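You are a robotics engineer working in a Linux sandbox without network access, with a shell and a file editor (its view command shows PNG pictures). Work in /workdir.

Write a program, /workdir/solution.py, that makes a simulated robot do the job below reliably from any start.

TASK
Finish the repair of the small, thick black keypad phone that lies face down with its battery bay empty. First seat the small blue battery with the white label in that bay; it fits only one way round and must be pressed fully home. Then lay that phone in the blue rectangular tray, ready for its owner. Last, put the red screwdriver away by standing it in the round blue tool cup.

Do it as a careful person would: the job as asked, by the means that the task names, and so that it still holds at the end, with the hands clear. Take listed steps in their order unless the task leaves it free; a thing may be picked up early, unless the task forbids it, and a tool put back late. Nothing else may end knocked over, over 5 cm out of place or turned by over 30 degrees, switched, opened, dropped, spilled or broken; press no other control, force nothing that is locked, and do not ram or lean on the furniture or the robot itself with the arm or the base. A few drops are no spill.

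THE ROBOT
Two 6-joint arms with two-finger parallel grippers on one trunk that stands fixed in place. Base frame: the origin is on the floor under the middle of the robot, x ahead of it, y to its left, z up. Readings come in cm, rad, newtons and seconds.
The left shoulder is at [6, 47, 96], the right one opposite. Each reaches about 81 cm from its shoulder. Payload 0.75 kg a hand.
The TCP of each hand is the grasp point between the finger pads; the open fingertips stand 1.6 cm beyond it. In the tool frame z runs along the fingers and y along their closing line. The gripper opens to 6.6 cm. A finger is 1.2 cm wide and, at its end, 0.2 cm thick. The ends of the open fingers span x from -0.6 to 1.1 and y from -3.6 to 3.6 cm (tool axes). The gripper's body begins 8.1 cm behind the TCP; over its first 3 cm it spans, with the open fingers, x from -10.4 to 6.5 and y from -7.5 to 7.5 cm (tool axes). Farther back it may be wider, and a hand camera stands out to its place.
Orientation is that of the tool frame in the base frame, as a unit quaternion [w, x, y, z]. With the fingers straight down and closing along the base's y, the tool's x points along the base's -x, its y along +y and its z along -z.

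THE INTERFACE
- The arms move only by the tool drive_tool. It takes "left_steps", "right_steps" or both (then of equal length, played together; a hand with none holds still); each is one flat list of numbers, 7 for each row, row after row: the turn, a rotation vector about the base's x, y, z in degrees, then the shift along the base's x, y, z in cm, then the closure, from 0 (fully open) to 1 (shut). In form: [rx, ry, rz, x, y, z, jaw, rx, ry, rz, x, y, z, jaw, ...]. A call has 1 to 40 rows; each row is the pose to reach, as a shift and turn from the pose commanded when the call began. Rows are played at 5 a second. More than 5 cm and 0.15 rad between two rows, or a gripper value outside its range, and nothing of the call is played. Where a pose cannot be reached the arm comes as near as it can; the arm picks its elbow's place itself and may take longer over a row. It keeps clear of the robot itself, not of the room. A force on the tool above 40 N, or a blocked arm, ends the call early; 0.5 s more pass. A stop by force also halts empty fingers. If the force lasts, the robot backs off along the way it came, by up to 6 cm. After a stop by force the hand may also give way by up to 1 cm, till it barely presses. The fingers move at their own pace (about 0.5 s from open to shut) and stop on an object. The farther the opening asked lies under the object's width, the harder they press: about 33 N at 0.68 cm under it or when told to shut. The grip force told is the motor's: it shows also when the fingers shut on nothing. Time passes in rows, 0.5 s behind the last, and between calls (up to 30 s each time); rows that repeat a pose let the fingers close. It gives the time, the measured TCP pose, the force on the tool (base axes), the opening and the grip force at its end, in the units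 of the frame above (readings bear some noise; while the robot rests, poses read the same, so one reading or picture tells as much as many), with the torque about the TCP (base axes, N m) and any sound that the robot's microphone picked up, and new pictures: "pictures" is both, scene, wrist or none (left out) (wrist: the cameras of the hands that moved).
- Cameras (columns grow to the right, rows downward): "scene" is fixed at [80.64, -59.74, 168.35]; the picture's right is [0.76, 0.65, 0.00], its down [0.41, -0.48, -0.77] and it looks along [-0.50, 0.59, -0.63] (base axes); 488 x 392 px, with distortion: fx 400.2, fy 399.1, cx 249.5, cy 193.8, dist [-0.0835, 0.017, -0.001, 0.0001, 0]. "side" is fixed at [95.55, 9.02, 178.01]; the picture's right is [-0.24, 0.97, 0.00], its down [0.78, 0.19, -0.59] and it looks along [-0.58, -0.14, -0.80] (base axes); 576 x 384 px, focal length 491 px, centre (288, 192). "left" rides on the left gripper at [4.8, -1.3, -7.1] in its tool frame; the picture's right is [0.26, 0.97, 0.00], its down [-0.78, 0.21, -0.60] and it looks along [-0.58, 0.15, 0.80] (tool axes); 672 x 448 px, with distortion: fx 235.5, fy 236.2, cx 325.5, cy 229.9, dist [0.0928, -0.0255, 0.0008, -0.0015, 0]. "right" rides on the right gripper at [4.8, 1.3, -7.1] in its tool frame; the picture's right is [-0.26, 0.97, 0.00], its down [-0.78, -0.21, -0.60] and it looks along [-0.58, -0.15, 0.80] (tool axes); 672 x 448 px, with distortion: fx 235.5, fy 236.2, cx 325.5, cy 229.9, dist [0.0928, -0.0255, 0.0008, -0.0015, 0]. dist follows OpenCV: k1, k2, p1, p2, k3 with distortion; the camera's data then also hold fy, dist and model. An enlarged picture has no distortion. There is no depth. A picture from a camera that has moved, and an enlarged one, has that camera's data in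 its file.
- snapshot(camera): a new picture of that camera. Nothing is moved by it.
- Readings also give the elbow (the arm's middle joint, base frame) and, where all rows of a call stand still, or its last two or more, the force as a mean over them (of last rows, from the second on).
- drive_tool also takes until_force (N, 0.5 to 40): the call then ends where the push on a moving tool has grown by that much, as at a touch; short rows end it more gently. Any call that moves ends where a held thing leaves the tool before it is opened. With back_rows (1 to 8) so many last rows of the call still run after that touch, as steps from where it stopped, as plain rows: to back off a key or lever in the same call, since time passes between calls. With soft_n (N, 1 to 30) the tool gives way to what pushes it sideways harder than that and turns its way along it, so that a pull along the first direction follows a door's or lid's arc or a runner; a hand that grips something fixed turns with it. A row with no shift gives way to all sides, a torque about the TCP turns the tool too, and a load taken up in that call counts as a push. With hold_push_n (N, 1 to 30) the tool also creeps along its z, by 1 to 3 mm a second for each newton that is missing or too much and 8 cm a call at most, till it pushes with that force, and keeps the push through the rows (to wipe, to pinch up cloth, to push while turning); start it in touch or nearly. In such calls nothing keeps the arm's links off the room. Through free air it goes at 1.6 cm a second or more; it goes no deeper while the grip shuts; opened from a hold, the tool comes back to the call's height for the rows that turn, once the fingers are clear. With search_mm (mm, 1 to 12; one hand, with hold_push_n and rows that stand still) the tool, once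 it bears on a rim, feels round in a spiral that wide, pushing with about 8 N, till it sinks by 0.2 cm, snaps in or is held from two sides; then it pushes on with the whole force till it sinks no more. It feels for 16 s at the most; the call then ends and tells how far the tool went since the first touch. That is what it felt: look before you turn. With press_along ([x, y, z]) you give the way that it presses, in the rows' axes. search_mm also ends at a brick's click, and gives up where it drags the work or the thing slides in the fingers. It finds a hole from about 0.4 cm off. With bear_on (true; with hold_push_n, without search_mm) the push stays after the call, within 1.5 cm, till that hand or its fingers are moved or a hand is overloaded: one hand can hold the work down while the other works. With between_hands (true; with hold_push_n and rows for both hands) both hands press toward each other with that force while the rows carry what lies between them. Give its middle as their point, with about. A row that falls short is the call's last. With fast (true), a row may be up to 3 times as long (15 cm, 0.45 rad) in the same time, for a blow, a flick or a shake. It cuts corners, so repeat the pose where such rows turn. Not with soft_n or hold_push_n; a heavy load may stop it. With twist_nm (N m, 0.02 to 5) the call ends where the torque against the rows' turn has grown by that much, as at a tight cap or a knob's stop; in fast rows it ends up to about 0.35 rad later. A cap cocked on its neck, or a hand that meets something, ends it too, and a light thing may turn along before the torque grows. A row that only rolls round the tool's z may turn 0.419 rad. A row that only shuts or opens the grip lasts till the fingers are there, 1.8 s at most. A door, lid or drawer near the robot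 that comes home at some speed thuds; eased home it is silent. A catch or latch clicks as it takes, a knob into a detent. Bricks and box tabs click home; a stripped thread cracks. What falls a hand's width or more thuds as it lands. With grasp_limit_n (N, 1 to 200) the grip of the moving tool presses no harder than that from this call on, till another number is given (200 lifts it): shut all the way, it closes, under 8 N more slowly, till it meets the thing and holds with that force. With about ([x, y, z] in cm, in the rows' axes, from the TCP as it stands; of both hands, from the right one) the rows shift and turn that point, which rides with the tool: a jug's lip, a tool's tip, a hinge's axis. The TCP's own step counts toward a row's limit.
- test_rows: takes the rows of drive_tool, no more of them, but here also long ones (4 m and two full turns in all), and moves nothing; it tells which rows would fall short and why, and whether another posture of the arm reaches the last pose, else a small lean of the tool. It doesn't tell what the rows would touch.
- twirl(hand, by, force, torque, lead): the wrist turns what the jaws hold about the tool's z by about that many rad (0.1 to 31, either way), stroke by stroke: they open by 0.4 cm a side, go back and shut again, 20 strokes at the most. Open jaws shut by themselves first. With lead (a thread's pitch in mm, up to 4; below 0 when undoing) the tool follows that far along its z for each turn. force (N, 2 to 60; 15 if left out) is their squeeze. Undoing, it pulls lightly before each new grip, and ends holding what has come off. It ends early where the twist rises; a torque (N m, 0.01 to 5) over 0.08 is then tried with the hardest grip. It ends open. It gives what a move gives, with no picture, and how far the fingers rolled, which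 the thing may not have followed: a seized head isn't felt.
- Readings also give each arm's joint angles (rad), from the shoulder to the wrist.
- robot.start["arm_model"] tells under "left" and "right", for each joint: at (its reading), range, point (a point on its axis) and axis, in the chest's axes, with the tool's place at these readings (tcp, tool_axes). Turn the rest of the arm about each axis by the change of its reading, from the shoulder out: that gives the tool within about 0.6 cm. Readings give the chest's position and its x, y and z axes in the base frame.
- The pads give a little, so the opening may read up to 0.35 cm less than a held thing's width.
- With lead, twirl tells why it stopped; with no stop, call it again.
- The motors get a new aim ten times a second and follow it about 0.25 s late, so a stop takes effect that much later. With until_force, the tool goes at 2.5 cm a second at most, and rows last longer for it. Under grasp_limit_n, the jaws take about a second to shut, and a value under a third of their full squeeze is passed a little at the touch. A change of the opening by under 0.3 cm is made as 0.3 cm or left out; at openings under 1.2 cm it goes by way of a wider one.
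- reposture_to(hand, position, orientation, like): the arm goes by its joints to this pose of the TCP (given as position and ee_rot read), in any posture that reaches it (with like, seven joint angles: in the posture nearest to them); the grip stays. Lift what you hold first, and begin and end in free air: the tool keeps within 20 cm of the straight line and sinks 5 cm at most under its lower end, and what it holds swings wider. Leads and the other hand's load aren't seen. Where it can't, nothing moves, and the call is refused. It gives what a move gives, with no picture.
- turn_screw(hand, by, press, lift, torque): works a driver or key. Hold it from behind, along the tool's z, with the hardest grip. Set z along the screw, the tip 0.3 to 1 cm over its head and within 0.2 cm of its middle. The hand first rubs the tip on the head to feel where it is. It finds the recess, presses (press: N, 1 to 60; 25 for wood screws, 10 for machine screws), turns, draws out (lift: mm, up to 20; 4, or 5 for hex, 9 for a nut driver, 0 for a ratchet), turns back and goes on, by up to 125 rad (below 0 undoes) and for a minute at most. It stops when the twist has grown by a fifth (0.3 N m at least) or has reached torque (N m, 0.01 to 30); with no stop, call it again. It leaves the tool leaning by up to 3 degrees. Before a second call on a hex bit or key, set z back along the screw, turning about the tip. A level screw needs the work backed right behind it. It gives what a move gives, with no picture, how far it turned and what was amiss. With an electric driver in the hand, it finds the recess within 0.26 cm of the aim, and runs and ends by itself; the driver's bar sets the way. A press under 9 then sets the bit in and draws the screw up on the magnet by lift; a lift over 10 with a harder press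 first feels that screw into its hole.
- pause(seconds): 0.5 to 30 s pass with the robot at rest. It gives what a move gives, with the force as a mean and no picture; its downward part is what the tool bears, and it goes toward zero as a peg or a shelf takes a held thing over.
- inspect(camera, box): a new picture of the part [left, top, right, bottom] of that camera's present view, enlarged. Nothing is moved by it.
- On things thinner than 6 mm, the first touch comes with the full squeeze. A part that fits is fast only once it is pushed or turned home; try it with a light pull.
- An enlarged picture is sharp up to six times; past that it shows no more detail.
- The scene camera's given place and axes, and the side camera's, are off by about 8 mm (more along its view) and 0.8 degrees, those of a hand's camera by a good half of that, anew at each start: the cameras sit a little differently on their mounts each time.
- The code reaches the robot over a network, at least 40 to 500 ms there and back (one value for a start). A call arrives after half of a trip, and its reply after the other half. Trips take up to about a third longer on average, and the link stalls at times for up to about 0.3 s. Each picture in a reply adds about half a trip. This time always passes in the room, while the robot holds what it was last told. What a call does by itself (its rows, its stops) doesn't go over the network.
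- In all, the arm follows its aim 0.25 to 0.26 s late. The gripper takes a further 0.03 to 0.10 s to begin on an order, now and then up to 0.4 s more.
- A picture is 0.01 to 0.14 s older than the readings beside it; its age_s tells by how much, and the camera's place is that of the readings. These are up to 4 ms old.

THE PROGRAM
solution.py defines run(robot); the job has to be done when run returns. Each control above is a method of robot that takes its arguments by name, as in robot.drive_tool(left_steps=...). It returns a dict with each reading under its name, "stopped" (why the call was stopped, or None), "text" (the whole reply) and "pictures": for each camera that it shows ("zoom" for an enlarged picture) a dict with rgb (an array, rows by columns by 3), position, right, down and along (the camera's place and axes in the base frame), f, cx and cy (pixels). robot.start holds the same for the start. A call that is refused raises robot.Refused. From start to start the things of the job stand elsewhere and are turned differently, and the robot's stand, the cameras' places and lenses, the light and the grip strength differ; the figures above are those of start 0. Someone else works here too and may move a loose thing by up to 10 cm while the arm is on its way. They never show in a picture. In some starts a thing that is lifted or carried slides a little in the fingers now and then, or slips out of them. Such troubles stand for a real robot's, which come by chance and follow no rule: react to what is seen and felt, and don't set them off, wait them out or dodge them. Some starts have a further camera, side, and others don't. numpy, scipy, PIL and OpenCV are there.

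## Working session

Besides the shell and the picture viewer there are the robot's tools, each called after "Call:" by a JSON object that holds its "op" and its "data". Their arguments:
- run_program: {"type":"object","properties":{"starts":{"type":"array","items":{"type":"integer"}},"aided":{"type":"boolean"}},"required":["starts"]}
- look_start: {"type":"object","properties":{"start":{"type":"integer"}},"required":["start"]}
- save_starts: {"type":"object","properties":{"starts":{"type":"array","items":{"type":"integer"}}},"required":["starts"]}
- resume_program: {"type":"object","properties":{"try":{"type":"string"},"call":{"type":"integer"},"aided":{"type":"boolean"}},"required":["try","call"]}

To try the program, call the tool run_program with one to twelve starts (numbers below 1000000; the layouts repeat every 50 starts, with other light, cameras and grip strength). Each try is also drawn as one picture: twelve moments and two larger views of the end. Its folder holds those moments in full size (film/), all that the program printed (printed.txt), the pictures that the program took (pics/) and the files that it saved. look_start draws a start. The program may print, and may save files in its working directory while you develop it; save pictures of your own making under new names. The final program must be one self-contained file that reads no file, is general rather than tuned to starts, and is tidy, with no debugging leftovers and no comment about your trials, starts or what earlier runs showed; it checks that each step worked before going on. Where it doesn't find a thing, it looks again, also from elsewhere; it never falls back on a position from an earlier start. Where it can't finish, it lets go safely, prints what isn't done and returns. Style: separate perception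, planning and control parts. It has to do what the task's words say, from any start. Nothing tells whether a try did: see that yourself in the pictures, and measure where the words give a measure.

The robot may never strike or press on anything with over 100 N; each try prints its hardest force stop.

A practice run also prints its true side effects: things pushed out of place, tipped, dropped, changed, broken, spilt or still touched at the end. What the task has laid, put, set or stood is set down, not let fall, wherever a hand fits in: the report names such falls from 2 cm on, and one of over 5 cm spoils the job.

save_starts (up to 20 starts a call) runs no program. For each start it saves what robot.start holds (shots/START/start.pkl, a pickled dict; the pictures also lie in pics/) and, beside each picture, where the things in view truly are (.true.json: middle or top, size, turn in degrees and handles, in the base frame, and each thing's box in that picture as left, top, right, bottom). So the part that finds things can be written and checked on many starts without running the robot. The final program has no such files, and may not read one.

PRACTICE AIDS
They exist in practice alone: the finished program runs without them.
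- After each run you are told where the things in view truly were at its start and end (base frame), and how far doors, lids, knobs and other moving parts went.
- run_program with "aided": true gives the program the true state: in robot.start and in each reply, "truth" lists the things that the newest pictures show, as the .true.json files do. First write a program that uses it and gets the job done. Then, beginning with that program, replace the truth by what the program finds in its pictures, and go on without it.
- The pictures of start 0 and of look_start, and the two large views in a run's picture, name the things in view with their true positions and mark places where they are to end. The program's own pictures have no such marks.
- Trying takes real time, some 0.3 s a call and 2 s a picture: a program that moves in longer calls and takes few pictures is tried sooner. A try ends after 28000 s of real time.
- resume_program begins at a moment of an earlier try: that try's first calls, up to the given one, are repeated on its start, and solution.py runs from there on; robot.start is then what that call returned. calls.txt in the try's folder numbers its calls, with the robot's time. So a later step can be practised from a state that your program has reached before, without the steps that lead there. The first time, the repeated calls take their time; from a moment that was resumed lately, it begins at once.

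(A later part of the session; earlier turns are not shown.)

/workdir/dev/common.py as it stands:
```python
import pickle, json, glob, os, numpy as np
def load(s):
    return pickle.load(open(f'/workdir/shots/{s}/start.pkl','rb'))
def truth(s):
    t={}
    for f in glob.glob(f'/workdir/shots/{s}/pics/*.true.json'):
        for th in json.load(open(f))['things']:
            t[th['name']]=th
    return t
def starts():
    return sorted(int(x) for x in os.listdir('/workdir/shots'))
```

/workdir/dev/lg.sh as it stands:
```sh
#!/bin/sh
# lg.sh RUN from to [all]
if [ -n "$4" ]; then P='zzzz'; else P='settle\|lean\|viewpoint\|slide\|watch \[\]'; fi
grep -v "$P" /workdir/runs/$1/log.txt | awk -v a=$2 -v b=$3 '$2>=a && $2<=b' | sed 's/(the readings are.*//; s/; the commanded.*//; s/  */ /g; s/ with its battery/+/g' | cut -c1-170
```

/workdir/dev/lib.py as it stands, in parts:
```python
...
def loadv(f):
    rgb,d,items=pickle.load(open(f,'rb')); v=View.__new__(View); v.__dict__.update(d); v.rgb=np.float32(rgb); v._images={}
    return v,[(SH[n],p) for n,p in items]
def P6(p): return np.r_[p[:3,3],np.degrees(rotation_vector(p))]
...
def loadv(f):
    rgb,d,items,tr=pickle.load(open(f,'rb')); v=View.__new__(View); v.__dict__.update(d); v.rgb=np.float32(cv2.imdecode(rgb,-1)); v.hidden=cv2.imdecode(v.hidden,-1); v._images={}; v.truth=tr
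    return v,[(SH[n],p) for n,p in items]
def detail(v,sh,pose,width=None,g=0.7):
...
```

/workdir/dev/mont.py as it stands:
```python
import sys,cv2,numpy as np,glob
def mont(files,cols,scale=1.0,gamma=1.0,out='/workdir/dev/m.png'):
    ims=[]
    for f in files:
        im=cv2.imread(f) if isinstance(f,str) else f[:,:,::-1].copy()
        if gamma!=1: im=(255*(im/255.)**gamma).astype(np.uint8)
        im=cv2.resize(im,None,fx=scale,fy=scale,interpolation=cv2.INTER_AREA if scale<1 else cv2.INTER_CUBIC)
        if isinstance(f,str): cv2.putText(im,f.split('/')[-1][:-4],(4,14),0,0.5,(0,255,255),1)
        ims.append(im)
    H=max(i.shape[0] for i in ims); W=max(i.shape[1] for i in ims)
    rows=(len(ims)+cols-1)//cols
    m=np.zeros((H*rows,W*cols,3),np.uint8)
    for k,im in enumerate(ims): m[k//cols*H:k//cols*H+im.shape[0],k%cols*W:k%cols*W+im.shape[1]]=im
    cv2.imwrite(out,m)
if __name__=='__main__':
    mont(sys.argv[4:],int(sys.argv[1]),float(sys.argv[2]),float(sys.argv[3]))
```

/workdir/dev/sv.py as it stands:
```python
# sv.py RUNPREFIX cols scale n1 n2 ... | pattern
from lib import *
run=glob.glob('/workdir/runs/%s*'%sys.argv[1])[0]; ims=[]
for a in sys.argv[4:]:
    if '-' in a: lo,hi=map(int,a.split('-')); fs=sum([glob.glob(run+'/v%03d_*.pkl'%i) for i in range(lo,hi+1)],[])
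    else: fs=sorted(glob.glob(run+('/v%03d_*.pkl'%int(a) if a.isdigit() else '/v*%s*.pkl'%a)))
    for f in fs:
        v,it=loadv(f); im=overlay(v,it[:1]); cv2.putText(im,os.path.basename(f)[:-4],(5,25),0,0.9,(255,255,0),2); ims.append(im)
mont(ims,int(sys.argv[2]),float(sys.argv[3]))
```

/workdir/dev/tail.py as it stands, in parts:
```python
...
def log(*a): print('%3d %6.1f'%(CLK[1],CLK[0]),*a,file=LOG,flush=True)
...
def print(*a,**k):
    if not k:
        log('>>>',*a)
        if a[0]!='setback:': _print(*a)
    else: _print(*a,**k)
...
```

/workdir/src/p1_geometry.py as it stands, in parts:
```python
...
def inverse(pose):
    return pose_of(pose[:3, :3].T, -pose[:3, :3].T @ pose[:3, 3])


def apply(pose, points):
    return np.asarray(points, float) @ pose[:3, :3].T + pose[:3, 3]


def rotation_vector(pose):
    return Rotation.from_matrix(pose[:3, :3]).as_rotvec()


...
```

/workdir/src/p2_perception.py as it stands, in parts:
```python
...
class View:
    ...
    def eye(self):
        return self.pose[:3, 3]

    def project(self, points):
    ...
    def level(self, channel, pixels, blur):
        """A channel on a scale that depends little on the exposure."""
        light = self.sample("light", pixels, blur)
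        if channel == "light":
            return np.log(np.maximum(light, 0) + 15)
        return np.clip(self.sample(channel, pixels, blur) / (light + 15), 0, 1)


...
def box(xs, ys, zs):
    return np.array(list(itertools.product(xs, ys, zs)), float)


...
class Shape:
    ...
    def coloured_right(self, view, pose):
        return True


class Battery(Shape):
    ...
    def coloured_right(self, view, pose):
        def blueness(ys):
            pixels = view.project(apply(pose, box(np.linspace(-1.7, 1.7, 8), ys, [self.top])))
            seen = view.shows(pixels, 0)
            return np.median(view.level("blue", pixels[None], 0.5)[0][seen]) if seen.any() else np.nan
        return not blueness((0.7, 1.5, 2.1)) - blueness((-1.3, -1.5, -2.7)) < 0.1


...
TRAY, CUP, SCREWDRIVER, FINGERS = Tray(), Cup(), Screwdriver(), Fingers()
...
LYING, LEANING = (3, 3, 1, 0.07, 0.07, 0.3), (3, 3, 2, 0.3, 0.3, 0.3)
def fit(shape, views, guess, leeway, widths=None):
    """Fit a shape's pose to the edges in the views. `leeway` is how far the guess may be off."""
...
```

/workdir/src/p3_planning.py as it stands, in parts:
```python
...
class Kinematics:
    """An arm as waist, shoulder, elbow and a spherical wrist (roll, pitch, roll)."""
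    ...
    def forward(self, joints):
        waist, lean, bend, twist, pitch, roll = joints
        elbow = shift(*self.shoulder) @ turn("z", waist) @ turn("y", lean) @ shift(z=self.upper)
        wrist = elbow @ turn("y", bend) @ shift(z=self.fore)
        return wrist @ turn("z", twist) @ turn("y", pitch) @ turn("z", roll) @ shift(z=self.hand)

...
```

View /workdir/dev/m1.png

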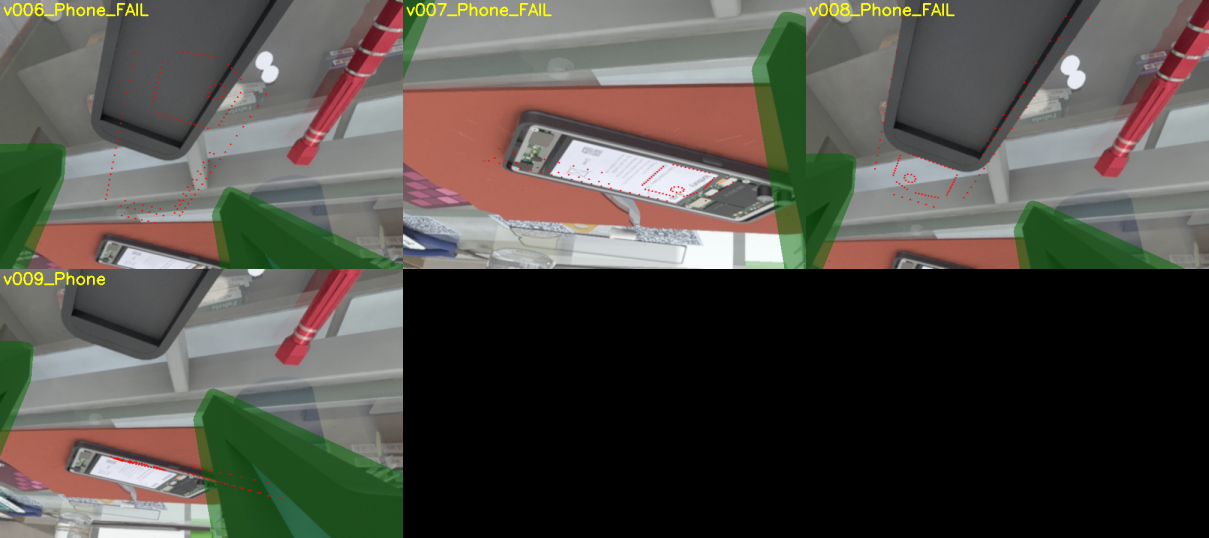

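View /workdir/dev/m.png

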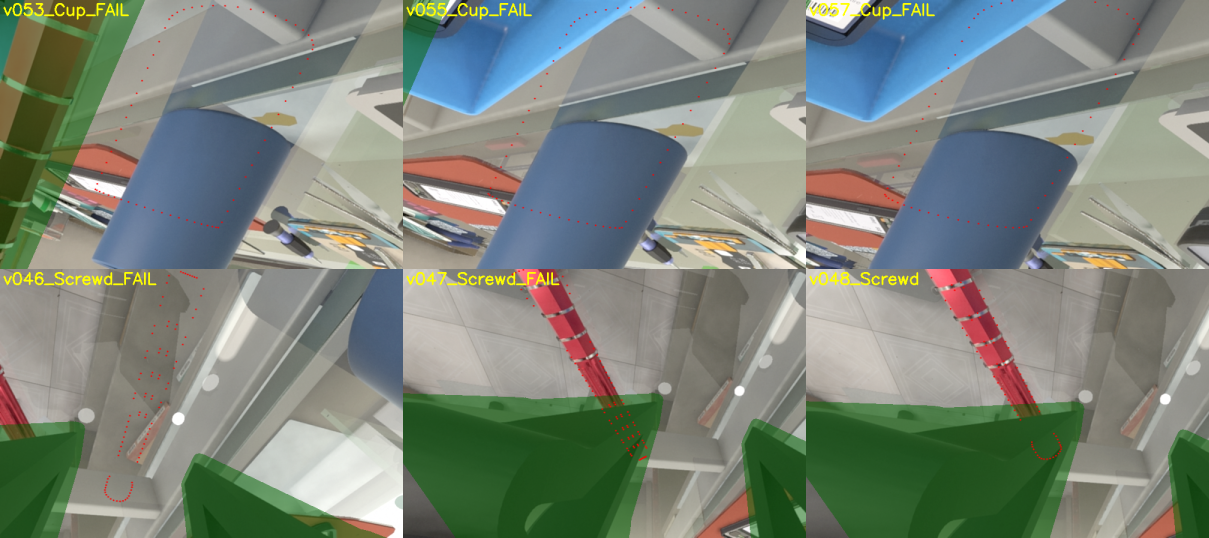

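```bash
cd /workdir/dev; ./lg.sh 017_start14 265 345; echo; ./lg.sh 017_start7 235 368 | cut -c1-140
```

```text
164 276.9 travel left [26.65 4.06 94.22] err [-0.1 0.22 0.55] 3.2 q [-1.09 0.47 1.41 -0.1 1.02 0.26]
165 276.9 v055_held sup 0.91 seen 0.23 delta [ 0.04 0.12 -0.01 0.05 0.09 0.5 ]
168 282.7 LET GO
169 285.0 >>> setback: the screwdriver has shifted in the fingers
172 286.3 v056_Screwd doubt 2.0 sup 0.77 seen 1.00 delta [ 0.02 -0.13 0.15 -1.47 -0.29 0.57] TRUE err (0.4 0.3 -0.5) foot 89.9
172 286.3 PLAN screwdriver left cost 1.8 y -3.8 tilt 18 roll 0 cam -1 goal tilt 65
174 291.0 travel left [26.89 4.1 95.87] err [-0.05 -0.01 0.16] 0.3 q [-1.08 0.48 1.36 -0.09 1.07 0.25]
175 291.0 v057_Screwd doubt 2.0 sup 0.74 seen 1.00 delta [-0.08 0.03 0.01 -0.44 -0.28 0.04] TRUE err (0.5 0.1 -0.5) foot 89.9
177 291.0 v058_Cup doubt 2.0 sup 0.97 seen 1.00 delta [ 0.08 0.07 0.17 -0.1 -0.06 -0.04] TRUE err (1.0 0.2 93.1) foot 90.0
179 291.0 PLAN screwdriver left cost 1.8 y -3.8 tilt 18 roll 0 cam -1 goal tilt 65
181 296.1 travel left [27. 4.05 93.37] err [-0.03 -0.11 0.1 ] 0.3 q [-1.08 0.51 1.39 -0.1 1.02 0.27]
182 296.1 v059_Screwd doubt 0.8 sup 0.78 seen 1.00 delta [ 0.11 -0.13 0.04 0.21 -0.12 -0.09] TRUE err (0.4 0.2 -0.6) foot 89.9
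190 308.6 GRIP 0.66
192 310.5 v060_held sup 0.92 seen 0.24 delta [ 0.02 0.06 0.01 -0.51 -0.04 0.12]
192 310.5 PLAN screwdriver left cost 1.6 y -3.7 tilt 19 roll -0 cam -1 goal tilt 64
193 317.8 travel left [ 50.7 0.72 102.18] err [ 0.04 -0.28 -0. ] 3.6 q [-0.99 0.8 0.91 0.92 0.85 2. ]
194 317.8 v061_Cup doubt 2.0 sup 0.93 seen 1.00 delta [ 1.49 0.51 0.45 -2.22 -4.23 -0.58] TRUE err (1.0 -0.3 88.4) foot 90.0
195 317.8 v062_held sup 0.83 seen 0.24 delta [-0.04 -0.09 0.01 -0.62 0.06 -0.57]
195 317.8 PLAN screwdriver left cost 1.4 y -3.6 tilt 19 roll -0 cam -1 goal tilt 64
196 322.2 travel left [ 50.31 2.76 102.1 ] err [ 0.15 0.01 -0.46] 0.4 q [-0.98 0.71 1.17 1.24 0.72 1.63]
197 322.2 v063_Cup doubt 2.0 sup 0.84 seen 0.82 delta [ 0.26 -0.08 0.1 -0.31 0.03 0.39] TRUE err (0.4 0.1 89.3) foot 90.0
198 322.2 v064_held_FAIL
200 325.1 v065_held_FAIL
201 331.6 travel left [29.39 -0.17 94.27] err [-0.25 0.25 0.81] 3.2 q [-1.01 0.78 0.91 -0.28 1.42 1.09]
202 331.6 v066_held sup 0.82 seen 0.23 delta [0.04 0.03 0.02 0.64 0.08 0.75]
205 337.4 LET GO
206 339.5 >>> setback: the screwdriver has shifted in the fingers
209 340.8 v067_Screwd doubt 2.0 sup 0.88 seen 1.00 delta [-0.01 -0.14 0.16 -1.68 0.49 0.71] TRUE err (0.5 0.2 0.2) foot 89.9
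209 340.8 PLAN screwdriver left cost 1.7 y -3.8 tilt 18 roll 0 cam -1 goal tilt 65

155 243.5 travel left [ 25. 40.9 113. ] err [ 0.15 -0.14 0.48] 0.3 q [-0.3 -0.26 1.57 -0.02 1.88 -0.32]
167 253.5 travel left [ 32. 28.21 110. ] err [ 0.03 0.02 -0.36] 1.0 q [-0.68 0.01 1.47 0.09 1.57 -0.69]
169 253.5 v051_Tray doubt 2.0 sup 0.75 seen 0.52 delta [-0.04 0.1 0.01 -0.6 -0.02 -0.61] TRUE err (0.5 -2.5 -90.8) foot 90.0
169 253.5 >>> setback: the phone+ cannot be seen from near
169 253.5 TRAY True [ -1.04 -0.55 -0.26 0.41 -1.9 179.82]
171 261.1 travel left [33.91 10.14 96.95] err [-0.17 0.22 0.22] 1.9 q [-0.91 0.6 1.12 -0.02 1.47 -2.02]
172 261.1 v052_Tray_FAIL doubt 2.0
176 265.0 travel left [31.47 9.14 99.35] err [ 0.1 -0.11 -0.28] 0.1 q [-0.95 0.57 1.1 -0.05 1.5 -2.07]
177 265.0 v053_Tray_FAIL doubt 2.0
181 268.9 travel left [ 31.47 9.14 101.35] err [ 0.05 -0.07 0.02] 0.4 q [-0.95 0.56 1.03 -0.06 1.57 -2.08]
182 268.9 v054_Tray_FAIL doubt 2.0
188 268.9 v055_Loaded doubt 2.0 sup 0.83 seen 0.77 delta [ 0.28 -5.35 -0.34 -1.08 0.38 178.46] TRUE err (-0.2 -0.1 -1.4) foot 90.4
199 285.8 travel left [ 25. 40.9 113. ] err [ 0.37 -0.08 0.79] 2.3 q [-0.26 -0.23 1.54 -0.05 1.92 -0.29]
211 295.7 travel left [ 32. 28.21 110. ] err [-0.02 -0.03 -0.43] 0.9 q [-0.68 0.01 1.48 0.08 1.56 -0.69]
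214 302.9 travel left [ 32. 9.4 110. ] err [-0.02 0.14 0.28] 0.9 q [-1.02 0.5 0.84 0.13 1.72 -1.01]
217 307.9 FORCE left [-11.4, 11.9, -12.0]
217 307.9 travel left [ 42. 14.1 110. ] err [-0.05 0.04 0.11] 0.6 q [-0.77 0.63 0.64 0.09 1.77 -0.78]
220 314.4 travel left [ 44. 30.56 110. ] err [ 0.13 -0.04 -0.26] 0.7 q [-0.43 0.31 1.11 0.05 1.59 -0.45]
222 320.1 travel left [ 25. 40.9 113. ] err [0.06 0.06 0.5 ] 0.7 q [-0.28 -0.27 1.58 -0.03 1.88 -0.31]
224 325.3 travel right [ 32. -28.19 110. ] err [-0.15 -0.04 -0.46] 0.9 q [ 0.69 -0.01 1.49 -0.1 1.55 0.66]
227 332.9 travel right [ 32. -9.4 110. ] err [ 0.03 -0.07 0.39] 1.1 q [ 1.03 0.5 0.84 -0.16 1.71 0.98]
230 337.5 travel right [ 42. -14.1 110. ] err [ 0.08 -0.01 -0.09] 0.3 q [ 0.78 0.62 0.66 -0.11 1.75 0.73]
233 344.0 travel right [ 44. -30.54 110. ] err [ 0.11 -0.06 0.14] 0.7 q [ 0.43 0.3 1.12 -0.06 1.58 0.41]
234 344.0 >>> setback: cannot find the tray
234 344.0 TRAY False [ 1.4 -1.63 -0.54 -0.14 -0.37 89.44]
234 344.0 detour [ 26. -1.31 90. -0. -0. -150. ] 8.188082781910499
234 344.0 PLAN phone+ left cost 6.5 y -0.2 tilt 0 roll 0 cam -1 goal tilt 0
235 351.9 travel right [ 25. -40.88 113. ] err [0.08 0.03 0.45] 0.2 q [ 0.31 -0.27 1.58 0. 1.87 0.28]
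237 359.8 travel left [ 29.8 13.15 104.61] err [-0.05 0.14 -0.2 ] 0.4 q [-0.93 0.4 1.17 -0.06 1.61 -0.47]
238 359.8 v056_Tray doubt 2.0 sup 0.97 seen 0.74 delta [ 1.81 -2.55 0.24 -0.59 -0.24 -90. ] TRUE err (0.2 0.7 -0.8) foot 90.0
238 359.8 >>> setback: the tray has moved
238 359.8 TRAY False [ 1.4 -1.63 -0.54 -0.14 -0.37 89.44]
238 359.8 detour [28. 2.69 90. 0. 0. 60. ] 7.864715642775226
238 359.8 PLAN phone+ left cost 6.5 y -0.2 tilt 0 roll 0 cam +1 goal tilt 0
240 367.9 travel left [ 34.31 15.26 104.61] err [ 0.15 -0. -0.11] 2.1 q [-0.84 0.47 1.06 -0.01 1.67 -1.94]
241 367.9 v057_Tray doubt 2.0 sup 0.94 seen 0.85 delta [-0.25 0.07 0.04 0.38 0.37 0.01] TRUE err (-0.1 0.4 -0.5) foot 90.0
242 367.9 v058_Loaded doubt 2.0 sup 1.00 seen 1.00 delta [ 1.25 1.4 0.99 -0.02 -0.14 90.27] TRUE err (0.0 0.5 -0.8) foot 90.4
242 367.9 >>> setback: the phone+ has moved
242 367.9 TRAY True [ 0.01 -0.37 0.45 -0.4 -0.4 179.71]
```

```bash
cd /workdir/dev; ./lg.sh 017_start7 205 243 | cut -c1-140; ./lg.sh 017_start13 195 262 | cut -c1-140; python sv.py 017_start7 4 0.45 44-55; cp m.png m1.png; python sv.py 017_start14 4 0.45 52-55 63-66
```

```text
120 205.7 travel left [28.79 16.49 97.62] err [ 0.06 -0. 0.04] 0.3 q [-0.9 0.32 1.51 -0.06 1.34 -0.46]
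121 205.7 v040_Tray doubt 2.0 sup 0.92 seen 0.90 delta [-0.2 0.26 0.32 -0.1 -0.22 -0.44] TRUE err (-0.0 0.6 -0.9) foot 90.0
122 205.7 v041_Loaded_FAIL doubt 2.0
124 205.7 v042_Loaded_FAIL doubt 2.0
127 212.9 travel left [ 27.44 16.44 100.02] err [ 0.05 -0.09 -0. ] 0.2 q [-0.94 0.28 1.47 -0.04 1.41 -0.49]
128 212.9 v043_Tray doubt 2.0 sup 0.86 seen 0.91 delta [ 0. -0.04 -0.04 0.17 -0.22 -0.21] TRUE err (0.0 0.6 -0.7) foot 90.0
129 212.9 v044_Loaded_FAIL doubt 2.0
131 212.9 v045_Loaded_FAIL doubt 2.0
134 212.9 v046_Loaded doubt 2.0 sup 0.93 seen 1.00 delta [ 0.04 0.02 0.07 0.1 -0.07 -0.04] TRUE err (-0.2 -0.5 -0.6) foot 90.4
135 220.4 travel left [ 27.48 16.39 102.02] err [ 0.04 -0.03 -0.02] 0.3 q [-0.93 0.27 1.42 -0.05 1.48 -0.48]
136 220.4 v047_Tray doubt 2.0 sup 0.84 seen 0.93 delta [-0.01 0.02 -0.02 0.09 0.08 -0.16] TRUE err (-0.0 0.6 -0.6) foot 90.0
137 220.4 v048_Loaded_FAIL doubt 2.0
141 220.4 v049_Loaded doubt 2.0 sup 0.90 seen 1.00 delta [ 0.04 0.02 0.06 0.04 -0.12 -0. ] TRUE err (-0.2 -0.4 -0.6) foot 90.4
148 220.4 v050_Loaded doubt 2.0 sup 0.89 seen 0.78 delta [-1.69 4.71 -1.63 -5.55 5.46 7.78] TRUE err (-0.3 -0.4 -0.6) foot 90.4
142 199.6 travel left [40.04 8.32 94.57] err [-0.17 0.02 -0.43] 0.7 q [-0.74 0.56 1.36 -0.39 0.9 1.04]
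143 199.6 v040_held sup 0.89 seen 0.90 delta [-0.05 -0.02 -0.28 -2.34 -0.02 -0.34]
146 205.1 LET GO
148 214.4 travel left [ 25. 40.89 113. ] err [ 0.57 -0.31 1.03] 1.5 q [-0.41 -0.3 1.6 0.1 1.81 -0.37]
150 214.4 v041_Tray doubt 2.0 sup 0.82 seen 1.00 delta [ 0. -0. -0. -0.18 -0.08 0.05] TRUE err (-0.4 -0.6 -0.4) foot 90.0
150 214.4 >>> setback: the tray cannot be seen from near
150 214.4 TRAY False [ -4.71 -20.93 0. 0. 0. 175.31]
150 214.4 PLAN phone+ left cost 1.7 y -0.2 tilt 0 roll 0 cam +1 goal tilt 0
152 224.8 travel left [40. 6.13 96.22] err [-0.02 0.18 0.04] 0.6 q [-0.9 0.87 0.71 0.08 1.58 -2.47]
153 224.8 v042_Loaded doubt 2.0 sup 0.98 seen 1.00 delta [-0.71 0.35 0.27 -0.41 -0.12 2.07] TRUE err (0.2 -0.4 -2.0) foot 90.0
155 224.8 v043_Cup doubt 2.0 sup 1.00 seen 1.00 delta [-0. -0. 0.01 -0.38 -0.05 1.51] TRUE err (-0.3 -0.6 91.8) foot 90.0
157 224.8 v044_Tray doubt 2.0 sup 0.86 seen 1.00 delta [ 0. -0. 0. -0.02 -0.21 0.02] TRUE err (-0.4 -0.6 -0.5) foot 90.0
157 224.8 PLAN phone+ left cost 1.8 y -0.2 tilt 0 roll 0 cam +1 goal tilt 0
159 229.0 travel left [40.7 6.54 93.72] err [-0.14 -0.01 -0.08] 0.1 q [-0.89 0.88 0.78 0.08 1.5 -2.51]
160 229.0 v045_Loaded doubt 0.8 sup 0.98 seen 1.00 delta [-0. -0.08 -0. -0.03 -0.06 -0.16] TRUE err (0.2 -0.3 -2.2) foot 90.0
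165 235.9 v046_Loaded doubt 0.3 sup 0.90 seen 0.78 delta [ 0.06 -0.03 0.04 -0.01 -0.1 -0.28] TRUE err (0.2 -0.3 -2.5) foot 90.0
166 237.3 GRIP 5.12
168 239.1 v047_held sup 0.91 seen 0.74 delta [-0.07 -0. 0.04 0.01 0.23 0.04]
168 239.1 PLAN phone+ left cost 1.8 y -0.2 tilt -0 roll 0 cam +1 goal tilt 0
169 245.8 travel left [44.83 24.03 96.71] err [ 0.12 -0.22 0.43] 0.4 q [-0.57 0.53 1.22 0.07 1.37 -2.24]
170 245.8 v048_Tray doubt 1.6 sup 0.86 seen 0.47 delta [ 0.71 -0.08 0.1 -0.31 1.19 -2.18] TRUE err (0.2 0.1 -2.6) foot 90.0
171 245.8 v049_Screwd_FAIL doubt 1.6
172 245.8 v050_held sup 0.92 seen 0.75 delta [ 0.01 0.01 -0.71 -0.07 0.13 0.4 ]
173 253.2 travel left [40.16 8.3 95.07] err [0.02 0.2 0.31] 0.5 q [-0.87 0.79 0.87 0.08 1.49 -2.45]
174 253.2 v051_held sup 0.93 seen 0.74 delta [ 0.02 -0. 0.01 -0.08 0.06 0.03]
177 257.9 LET GO
178 260.1 >>> setback: the phone+ has shifted in the fingers
181 261.1 v052_Loaded doubt 2.0 sup 0.97 seen 0.93 delta [-0.01 -0.01 -0. -0.04 0.22 -0.01] TRUE err (0.2 -0.4 -2.0) foot 90.0
181 261.1 TRAY False [ -5.22 -20.93 0. 0. 0. 175.46]
181 261.1 PLAN phone+ left cost 1.7 y -0.2 tilt 0 roll 0 cam +1 goal tilt 0
```

View /workdir/dev/m1.png

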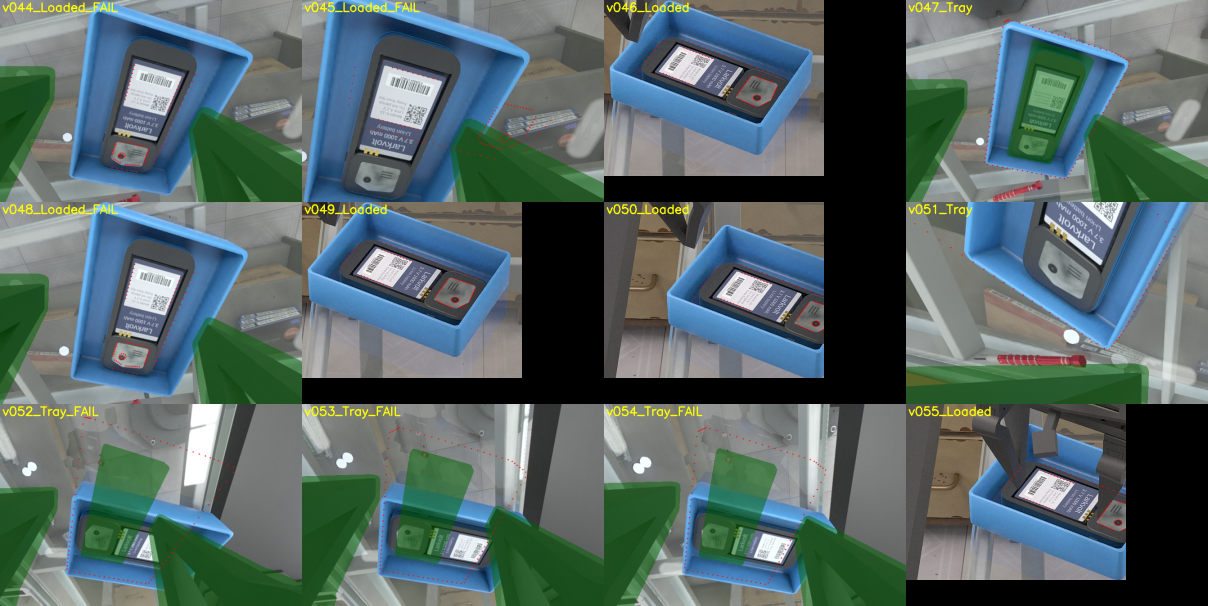

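View /workdir/dev/m.png

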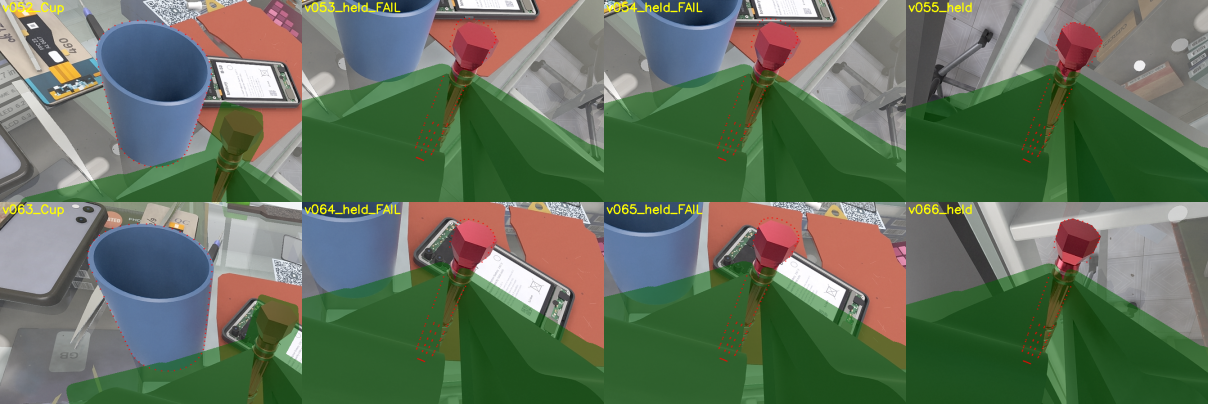

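```bash
cd /workdir/dev; cat > t1.py <<'E'
from lib import *
for run,ns in (('017_start7',(41,44,48)),):
  for n in ns:
    v,it=loadv(glob.glob('/workdir/runs/%s/v%03d_*.pkl'%(run,n))[0]); sh,g=it[1]
    s=fit(sh,[v],g,(2.3,2.3,1,.08,.08,.24)); px=v.project(apply(s.pose, box((-2.0, 0.0, 2.0), (2.2, 5.6), [sh.hump])))[None]
    print(n,s.support,s.seen,sh.coloured_right(v,s.pose),v.level('blue',px,.5),v.level('red',px,.5))
E
python t1.py; ./lg.sh 017_start13 165 200 | cut -c1-140
cat > t_lean.py <<'E'
from lib import *
import re
from common import load
from scipy.optimize import least_squares
K=Kinematics(load(0),'left')
def nums(s): return np.array([float(x) for x in re.findall(r'-?\d+\.?\d*',s)])
tot={}
for run in sorted(glob.glob('/workdir/runs/01[67]*')):
    D={'left':[],'right':[]}; q=None; last=None
    for l in open(run+'/log.txt'):
        if 'travel' in l: q=(l.split('travel')[1].split()[0],nums(l.split(' q ')[1]))
        elif 'settle' in l or 'slide' in l: q=None
        elif ' sup ' in l: last=l
        elif 'lean' in l and q and 'Screwd' not in last and float(last.split('seen')[1].split()[0])>0.6:
            n=nums(l.split('lean')[1]); D[q[0]].append((q[1],np.radians(n[:3]),n[3])); q=None
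    for side,d in D.items():
        if len(d)<6: continue
        Q=np.array([x[0] for x in d]); L=np.array([x[1] for x in d]); R=[K.forward(q)[:3,:3] for q in Q]
        J=[np.column_stack([rotation_vector(K.forward(q+1e-4*e)@inverse(K.forward(q)))/1e-4 for e in np.eye(6)]) for q in Q]
        out=[]
        for name,A in (('world',[np.eye(3)]*len(d)),('tool',R),('joint',J)):
            errs=[]
            A=np.array(A)[:,:2]
            for i in range(len(d)):
                m=np.linalg.norm(Q-Q[i],axis=1)>0.5
                if m.sum()<2: continue
                a=A[m].reshape(-1,A.shape[2]); x=np.linalg.solve(a.T@a+0.03*np.eye(a.shape[1]),a.T@L[m,:2].ravel())
                errs.append(np.linalg.norm(A[i]@x-L[i,:2]))
            if name=='world': out.append('raw %.1f'%np.degrees(np.linalg.norm(L[:,:2],axis=1).mean()))
            if errs: out.append('%s %.1f/%.1f'%(name,np.degrees(np.mean(errs)),np.degrees(np.max(errs))))
        print(run[-11:],side,len(d),*out)
E
python t_lean.py
```

```text
41 0.9152542372881356 1.0 False [[0.1  0.89 0.07 0.86 0.1  0.8 ]] [[0. 0. 0. 0. 0. 0.]]
44 0.9797979797979798 1.0 False [[0.11 0.88 0.07 0.81 0.09 0.78]] [[0. 0. 0. 0. 0. 0.]]
48 0.9797979797979798 1.0 False [[0.13 0.73 0.08 0.71 0.08 0.7 ]] [[0. 0. 0. 0. 0. 0.]]
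112 167.1 GRIP 5.12
114 168.9 v035_held sup 0.88 seen 0.89 delta [-0.09 0.05 0. 0.12 0.3 0.12]
114 168.9 PLAN phone+ left cost 5.8 y -0.2 tilt 30 roll -0 cam -1 goal tilt 30
116 182.6 travel left [41.06 31.41 96.92] err [ 0.14 -0.2 1.24] 2.6 q [-0.18 0.22 1.72 -0.54 1.1 1.54]
117 182.6 v036_Tray_FAIL doubt 1.6
121 182.6 v037_Tray_FAIL doubt 2.0
122 187.2 travel left [45.23 24.9 98.92] err [-0.18 0.02 -0.41] 0.5 q [-0.34 0.37 1.5 -0.46 1.08 1.35]
123 187.2 v038_Tray_FAIL doubt 2.0
127 190.3 travel left [ 45.33 29.57 100.92] err [0.2 0.03 0.4 ] 0.6 q [-0.22 0.31 1.49 -0.48 1.18 1.44]
128 190.3 v039_Tray_FAIL doubt 2.0
142 199.6 travel left [40.04 8.32 94.57] err [-0.17 0.02 -0.43] 0.7 q [-0.74 0.56 1.36 -0.39 0.9 1.04]
143 199.6 v040_held sup 0.89 seen 0.90 delta [-0.05 -0.02 -0.28 -2.34 -0.02 -0.34]
/016_start1 right 15 raw 2.3 world 0.6/1.2 tool 2.7/3.5 joint 0.5/1.0
016_start12 right 8 raw 1.1 world 0.8/1.1 tool 1.6/1.8 joint 0.6/1.0
/016_start2 right 10 raw 5.3 world 1.4/1.8 tool 3.9/5.3 joint 0.9/2.5
/016_start3 right 8 raw 1.2 world 0.4/0.6 tool 2.1/2.4 joint 0.6/0.8
/016_start5 right 6 raw 3.2 world 1.5/1.6 tool 1.5/1.7 joint 0.4/0.6
/016_start6 left 21 raw 0.7 world 1.9/3.8 tool 2.4/5.9 joint 3.1/5.5
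/016_start7 right 8 raw 2.0 world 1.4/1.6 tool 2.3/2.5 joint 0.7/0.9
017_start13 left 8 raw 4.4 world 0.6/1.3 tool 5.5/11.1 joint 0.6/1.3
017_start13 right 7 raw 2.0 world 0.7/1.0 tool 2.3/2.9 joint 0.6/1.2
017_start14 left 12 raw 1.7 world 1.2/2.7 tool 0.9/2.1 joint 0.5/1.6
017_start14 right 7 raw 1.3 world 1.2/1.5 tool 1.9/2.7 joint 0.8/1.3
017_start15 left 6 raw 1.0 world 1.3/1.6 tool 1.4/1.7 joint 1.7/2.5
017_start15 right 9 raw 1.5 world 1.0/1.2 tool 2.3/2.6 joint 0.7/0.8
017_start17 right 13 raw 3.6
/017_start4 right 8 raw 2.9 world 0.9/1.4 tool 2.7/3.5 joint 0.5/1.0
/017_start6 left 6 raw 4.5 world 1.9/4.2 tool 3.1/5.8 joint 0.6/1.7
/017_start6 right 6 raw 3.1 world 0.6/0.7 tool 4.9/5.1 joint 0.6/0.7
/017_start7 left 10 raw 3.1 world 0.6/0.9 tool 3.2/5.3 joint 0.4/0.9
/017_start7 right 8 raw 2.2 world 1.4/1.8 tool 3.1/4.2 joint 0.9/1.5
/017_start9 right 7 raw 1.4 world 0.4/0.6 tool 1.6/1.8 joint 0.4/0.6
```

```bash
cd /workdir/dev; python sv.py 017_start13 4 0.45 36-39; ./lg.sh 017_start15 335 362 | cut -c1-140;  ./lg.sh 017_start7 395 530 | grep -v "Cup doubt 2.0 sup 0.9\|Cup doubt 2.0 sup 1" | cut -c1-130; cat t_views.py
```

```text
180 336.6 travel left [ 48.65 4.29 102.26] err [ 0.17 -0.4 -0.12] 2.6 q [-0.96 0.59 1.33 1.29 0.58 1.61]
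181 336.6 v057_Cup doubt 2.0 sup 0.88 seen 0.87 delta [-0.83 1.42 -0.12 0.4 0.5 1.76] TRUE err (-0.4 1.1 91.3) foot 90.0
182 336.6 v058_held_FAIL
184 340.7 v059_held_FAIL
185 347.4 travel left [31. 3.27 94.29] err [-0.05 0.3 0.79] 3.5 q [-0.97 0.61 1.18 -0.22 1.2 0.99]
186 347.4 v060_held_FAIL
190 357.2 LET GO
191 359.8 >>> setback: the screwdriver has shifted in the fingers
194 361.4 v061_Screwd doubt 2.0 sup 0.82 seen 1.00 delta [-0.01 0. -0.01 0.43 -0.17 0.06] TRUE err (0.3 -0.3 4.7) foot 89.9
194 361.4 PLAN screwdriver left cost 1.7 y -3.8 tilt 18 roll 0 cam -1 goal tilt 65
263 399.2 GRIP 0.71
265 401.4 v065_held_FAIL
267 404.0 v066_held_FAIL
268 409.6 travel left [27.25 -0.5 94.37] err [0.12 0.09 0.35] 0.3 q [-0.96 0.55 1.4 -0.66 0.89 1.19]
269 409.6 v067_held_FAIL
272 415.6 LET GO
273 418.0 >>> setback: the screwdriver has shifted in the fingers
276 419.8 v068_Screwd doubt 2.0 sup 0.77 seen 1.00 delta [ 0.02 -0.24 0.17 -1.26 -0.37 0.5 ] TRUE err (0.6 0.5 -0.3) foot 89.9
276 419.8 PLAN screwdriver left cost 1.6 y -3.8 tilt 24 roll 0 cam -1 goal tilt 59
278 426.4 travel left [27.18 -1.51 95.91] err [-0.08 0.01 0.47] 0.4 q [-1.04 0.63 1.13 -0.36 1.14 0.87]
279 426.4 v069_Screwd doubt 2.0 sup 0.90 seen 1.00 delta [ 0.12 -0.03 -0.17 -0.83 -0.01 -0.28] TRUE err (0.5 0.5 -0.6) foot 89.9
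283 426.4 PLAN screwdriver left cost 1.6 y -3.8 tilt 24 roll 0 cam -1 goal tilt 59
285 432.2 travel left [27.07 -1.53 93.41] err [ 0.01 0.01 -0.05] 0.2 q [-1.04 0.67 1.17 -0.36 1.08 0.89]
286 432.2 v071_Screwd doubt 0.8 sup 0.85 seen 1.00 delta [ 0.04 -0.21 0.05 -0.32 -0.01 0.2 ] TRUE err (0.5 0.7 -0.4) foot 89.9
294 445.7 GRIP 0.68
296 447.6 v072_held_FAIL
298 450.2 v073_held_FAIL
299 452.8 travel left [27.03 -1.44 94.34] err [-0.01 0.02 0.22] 0.3 q [-1.04 0.65 1.15 -0.35 1.12 0.87]
300 452.8 v074_held_FAIL
303 458.8 LET GO
304 461.2 >>> setback: the screwdriver has shifted in the fingers
307 462.6 v075_Screwd doubt 2.0 sup 0.87 seen 1.00 delta [ 0.03 -0.15 0.16 -1.47 0.4 0.01] TRUE err (0.4 0.5 -0.0) foot 89.9
307 462.6 PLAN screwdriver left cost 1.6 y -3.8 tilt 24 roll 0 cam -1 goal tilt 59
309 467.6 travel left [27.18 -1.63 95.91] err [ 0.08 -0.04 -0.1 ] 0.2 q [-1.04 0.64 1.13 -0.34 1.13 0.83]
310 467.6 v076_Screwd doubt 2.0 sup 0.87 seen 1.00 delta [-0.02 0.04 -0.02 0.08 0.21 -0.19] TRUE err (0.5 0.5 -0.2) foot 89.9
314 467.6 PLAN screwdriver left cost 1.6 y -3.8 tilt 24 roll 0 cam -1 goal tilt 59
316 473.7 travel left [27.18 -1.67 93.41] err [-0.08 0.07 0.43] 0.3 q [-1.04 0.65 1.18 -0.36 1.06 0.87]
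317 473.7 v078_Screwd doubt 0.8 sup 0.84 seen 1.00 delta [-0. -0.16 0.09 -0.68 -0.03 0.25] TRUE err (0.5 0.6 0.0) foot 89.9
324 485.5 GRIP 0.68
326 487.5 v079_held_FAIL
327 490.7 STOPPED stopped in row 5 (left hand): the held thing left the tool
327 490.7 >>> setback: the screwdriver slipped out of the fingers
330 492.3 v080_Screwd doubt 2.0 sup 0.87 seen 1.00 delta [-0.01 -0.08 0.11 -0.94 0.31 0.25] TRUE err (0.4 0.5 1.1) foot 89.7
330 492.3 PLAN screwdriver left cost 1.6 y -3.8 tilt 24 roll 0 cam -1 goal tilt 59
332 497.7 travel left [26.7 -1.36 95.91] err [ 0.08 0.02 -0.44] 0.8 q [-1.06 0.62 1.17 -0.31 1.09 0.77]
333 497.7 v081_Screwd doubt 2.0 sup 0.88 seen 1.00 delta [-0. -0.02 -0.07 0.08 -0.22 0.1 ] TRUE err (0.4 0.6 1.2) foot 89.7
337 497.7 PLAN screwdriver left cost 1.6 y -3.8 tilt 24 roll 0 cam -1 goal tilt 59
339 503.7 travel left [26.72 -1.33 93.41] err [-0.01 0.07 0.35] 0.2 q [-1.06 0.62 1.23 -0.34 1.01 0.8 ]
340 503.7 v083_Screwd doubt 0.8 sup 0.84 seen 1.00 delta [ 0. -0.06 0.03 -0.2 -0.09 -0.13] TRUE err (0.4 0.6 1.1) foot 89.7
344 510.9 GRIP 0.65
346 512.9 v084_held_FAIL
348 515.5 v085_held_FAIL
349 518.2 travel left [27.06 -1.43 94.41] err [-0.07 0.15 0.19] 0.4 q [-1.04 0.64 1.18 -0.36 1.08 0.9 ]
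350 518.2 v086_held_FAIL
353 524.2 LET GO
354 526.6 >>> setback: the screwdriver has shifted in the fingers
357 528.0 v087_Screwd doubt 2.0 sup 0.82 seen 1.00 delta [ 0.03 -0.1 0.1 -0.77 -0.11 -0.17] TRUE err (0.5 0.5 1.9) foot 89.7
357 528.0 PLAN screwdriver left cost 1.6 y -3.8 tilt 24 roll 0 cam -1 goal tilt 59
# t_views.py RUNGLOB PATTERN : re-run recognition on saved views
from lib import *
import re
out={}
for run in sorted(glob.glob('/workdir/runs/'+sys.argv[1])):
    for l in open(run+'/log.txt'):
        m=re.search(r'(v\d+_\w+)( doubt ([\d.]+))?( sup ([\d.]+))?',l)
        if not m or not re.search(sys.argv[2],m.group(1)) or 'red' in m.group(1): continue
        if int(m.group(1)[1:4])>int(sys.argv[3]): break
        v,it=loadv(run+'/'+m.group(1)+'.pkl'); sh,g=it[1]; t0=time.time()
        r=recognise_held(sh,v,g) if 'held' in m.group(1) else recognise(sh,v,g,float(m.group(3)))
        t=v.truth.get(NAMES[sh.name.split()[0]]); far=v.eye[2]>140
        err=None if (r is None or t is None or 'held' in m.group(1)) else np.r_[r.pose[:2,3]-t['centre'][:2],0 if sh is CUP else (np.degrees(yaw_of(r.pose))-t['yaw']+90)%180-90 if sh is TRAY else (np.degrees(yaw_of(r.pose))-t['yaw']+180)%360-180]
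        gerr=99 if t is None else np.linalg.norm(g[:2,3]-t['centre'][:2])
        out.setdefault((type(sh).__name__,'held' if 'held' in m.group(1) else 'far' if far else 'near'),[]).append((r.support if r else 0,time.time()-t0,gerr))
        bad=(r is None and (gerr<4.5 or 'held' in m.group(1))) or (err is not None and (abs(err[:2]).max()>2.5 or abs(err[2])>8))
        if bad or len(sys.argv)>4: print(run[-8:],m.group(1),'far' if far else '','old',m.group(5),'new',r and '%.2f %.2f'%(r.support,r.seen),err,'gerr %.1f'%gerr,P6(inverse(g)@r.pose) if r else '')
for k,r in out.items():
    r=np.array(r); ok=r[:,0]>0; print(k,len(r),'ok',ok.sum(),'sup pct',np.percentile(r[ok,0],(0,10,50)) if ok.any() else '','t %.2f'%r[:,1].mean())
```

View /workdir/dev/m.png

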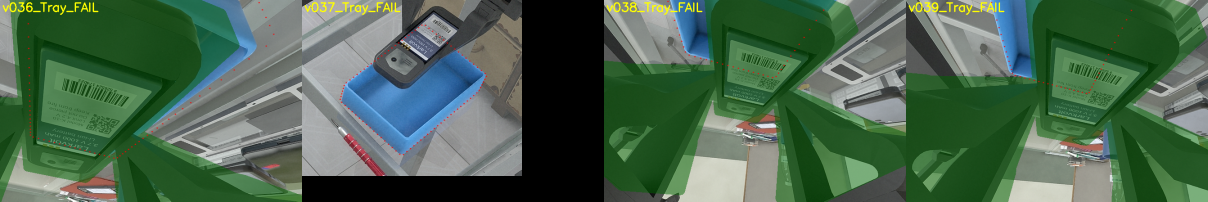

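```bash
cd /workdir/dev; cat > t1.py <<'E'
from lib import *
ims=[]
for run,ns in (('017_start7',(65,72,84)),('017_start15',(58,60)),('017_start13',(37,))):
  for n in ns:
    v,it=loadv(glob.glob('/workdir/runs/%s/v%03d_*.pkl'%(run,n))[0]); sh,g=it[1]
    s=fit(sh,[v],g,(0.2,0.6,0.4,0.2,0.04,0.04) if sh is SCREWDRIVER else LYING)
    print(n,s.support,s.seen,sh.coloured_right(v,s.pose),P6(inverse(g)@s.pose))
    ims.append(detail(v,sh,s.pose))
mont(ims,3,0.65)
E
python t1.py
```

```text
65 0.8125 0.10583005244258363 True [-0.   -0.12 -0.01 -0.3   0.02 -0.05]
72 0.6923076923076923 0.2502172968684897 False [-0.03 -0.11  0.   -0.63 -0.02 -0.4 ]
84 0.6923076923076923 0.2502172968684897 False [-0.04 -0.15  0.01 -1.37 -0.01 -0.58]
58 0.3181818181818182 0.2309401076758503 True [ 0.07 -0.44 -0.04  1.43  0.05  0.84]
60 0.7083333333333334 0.2412090756622109 True [ 0.01  0.    0.04  0.86 -0.02  0.52]
37 0.5869565217391305 1.0 True [-0.03  0.1  -0.16  0.23 -0.47 -0.19]
```

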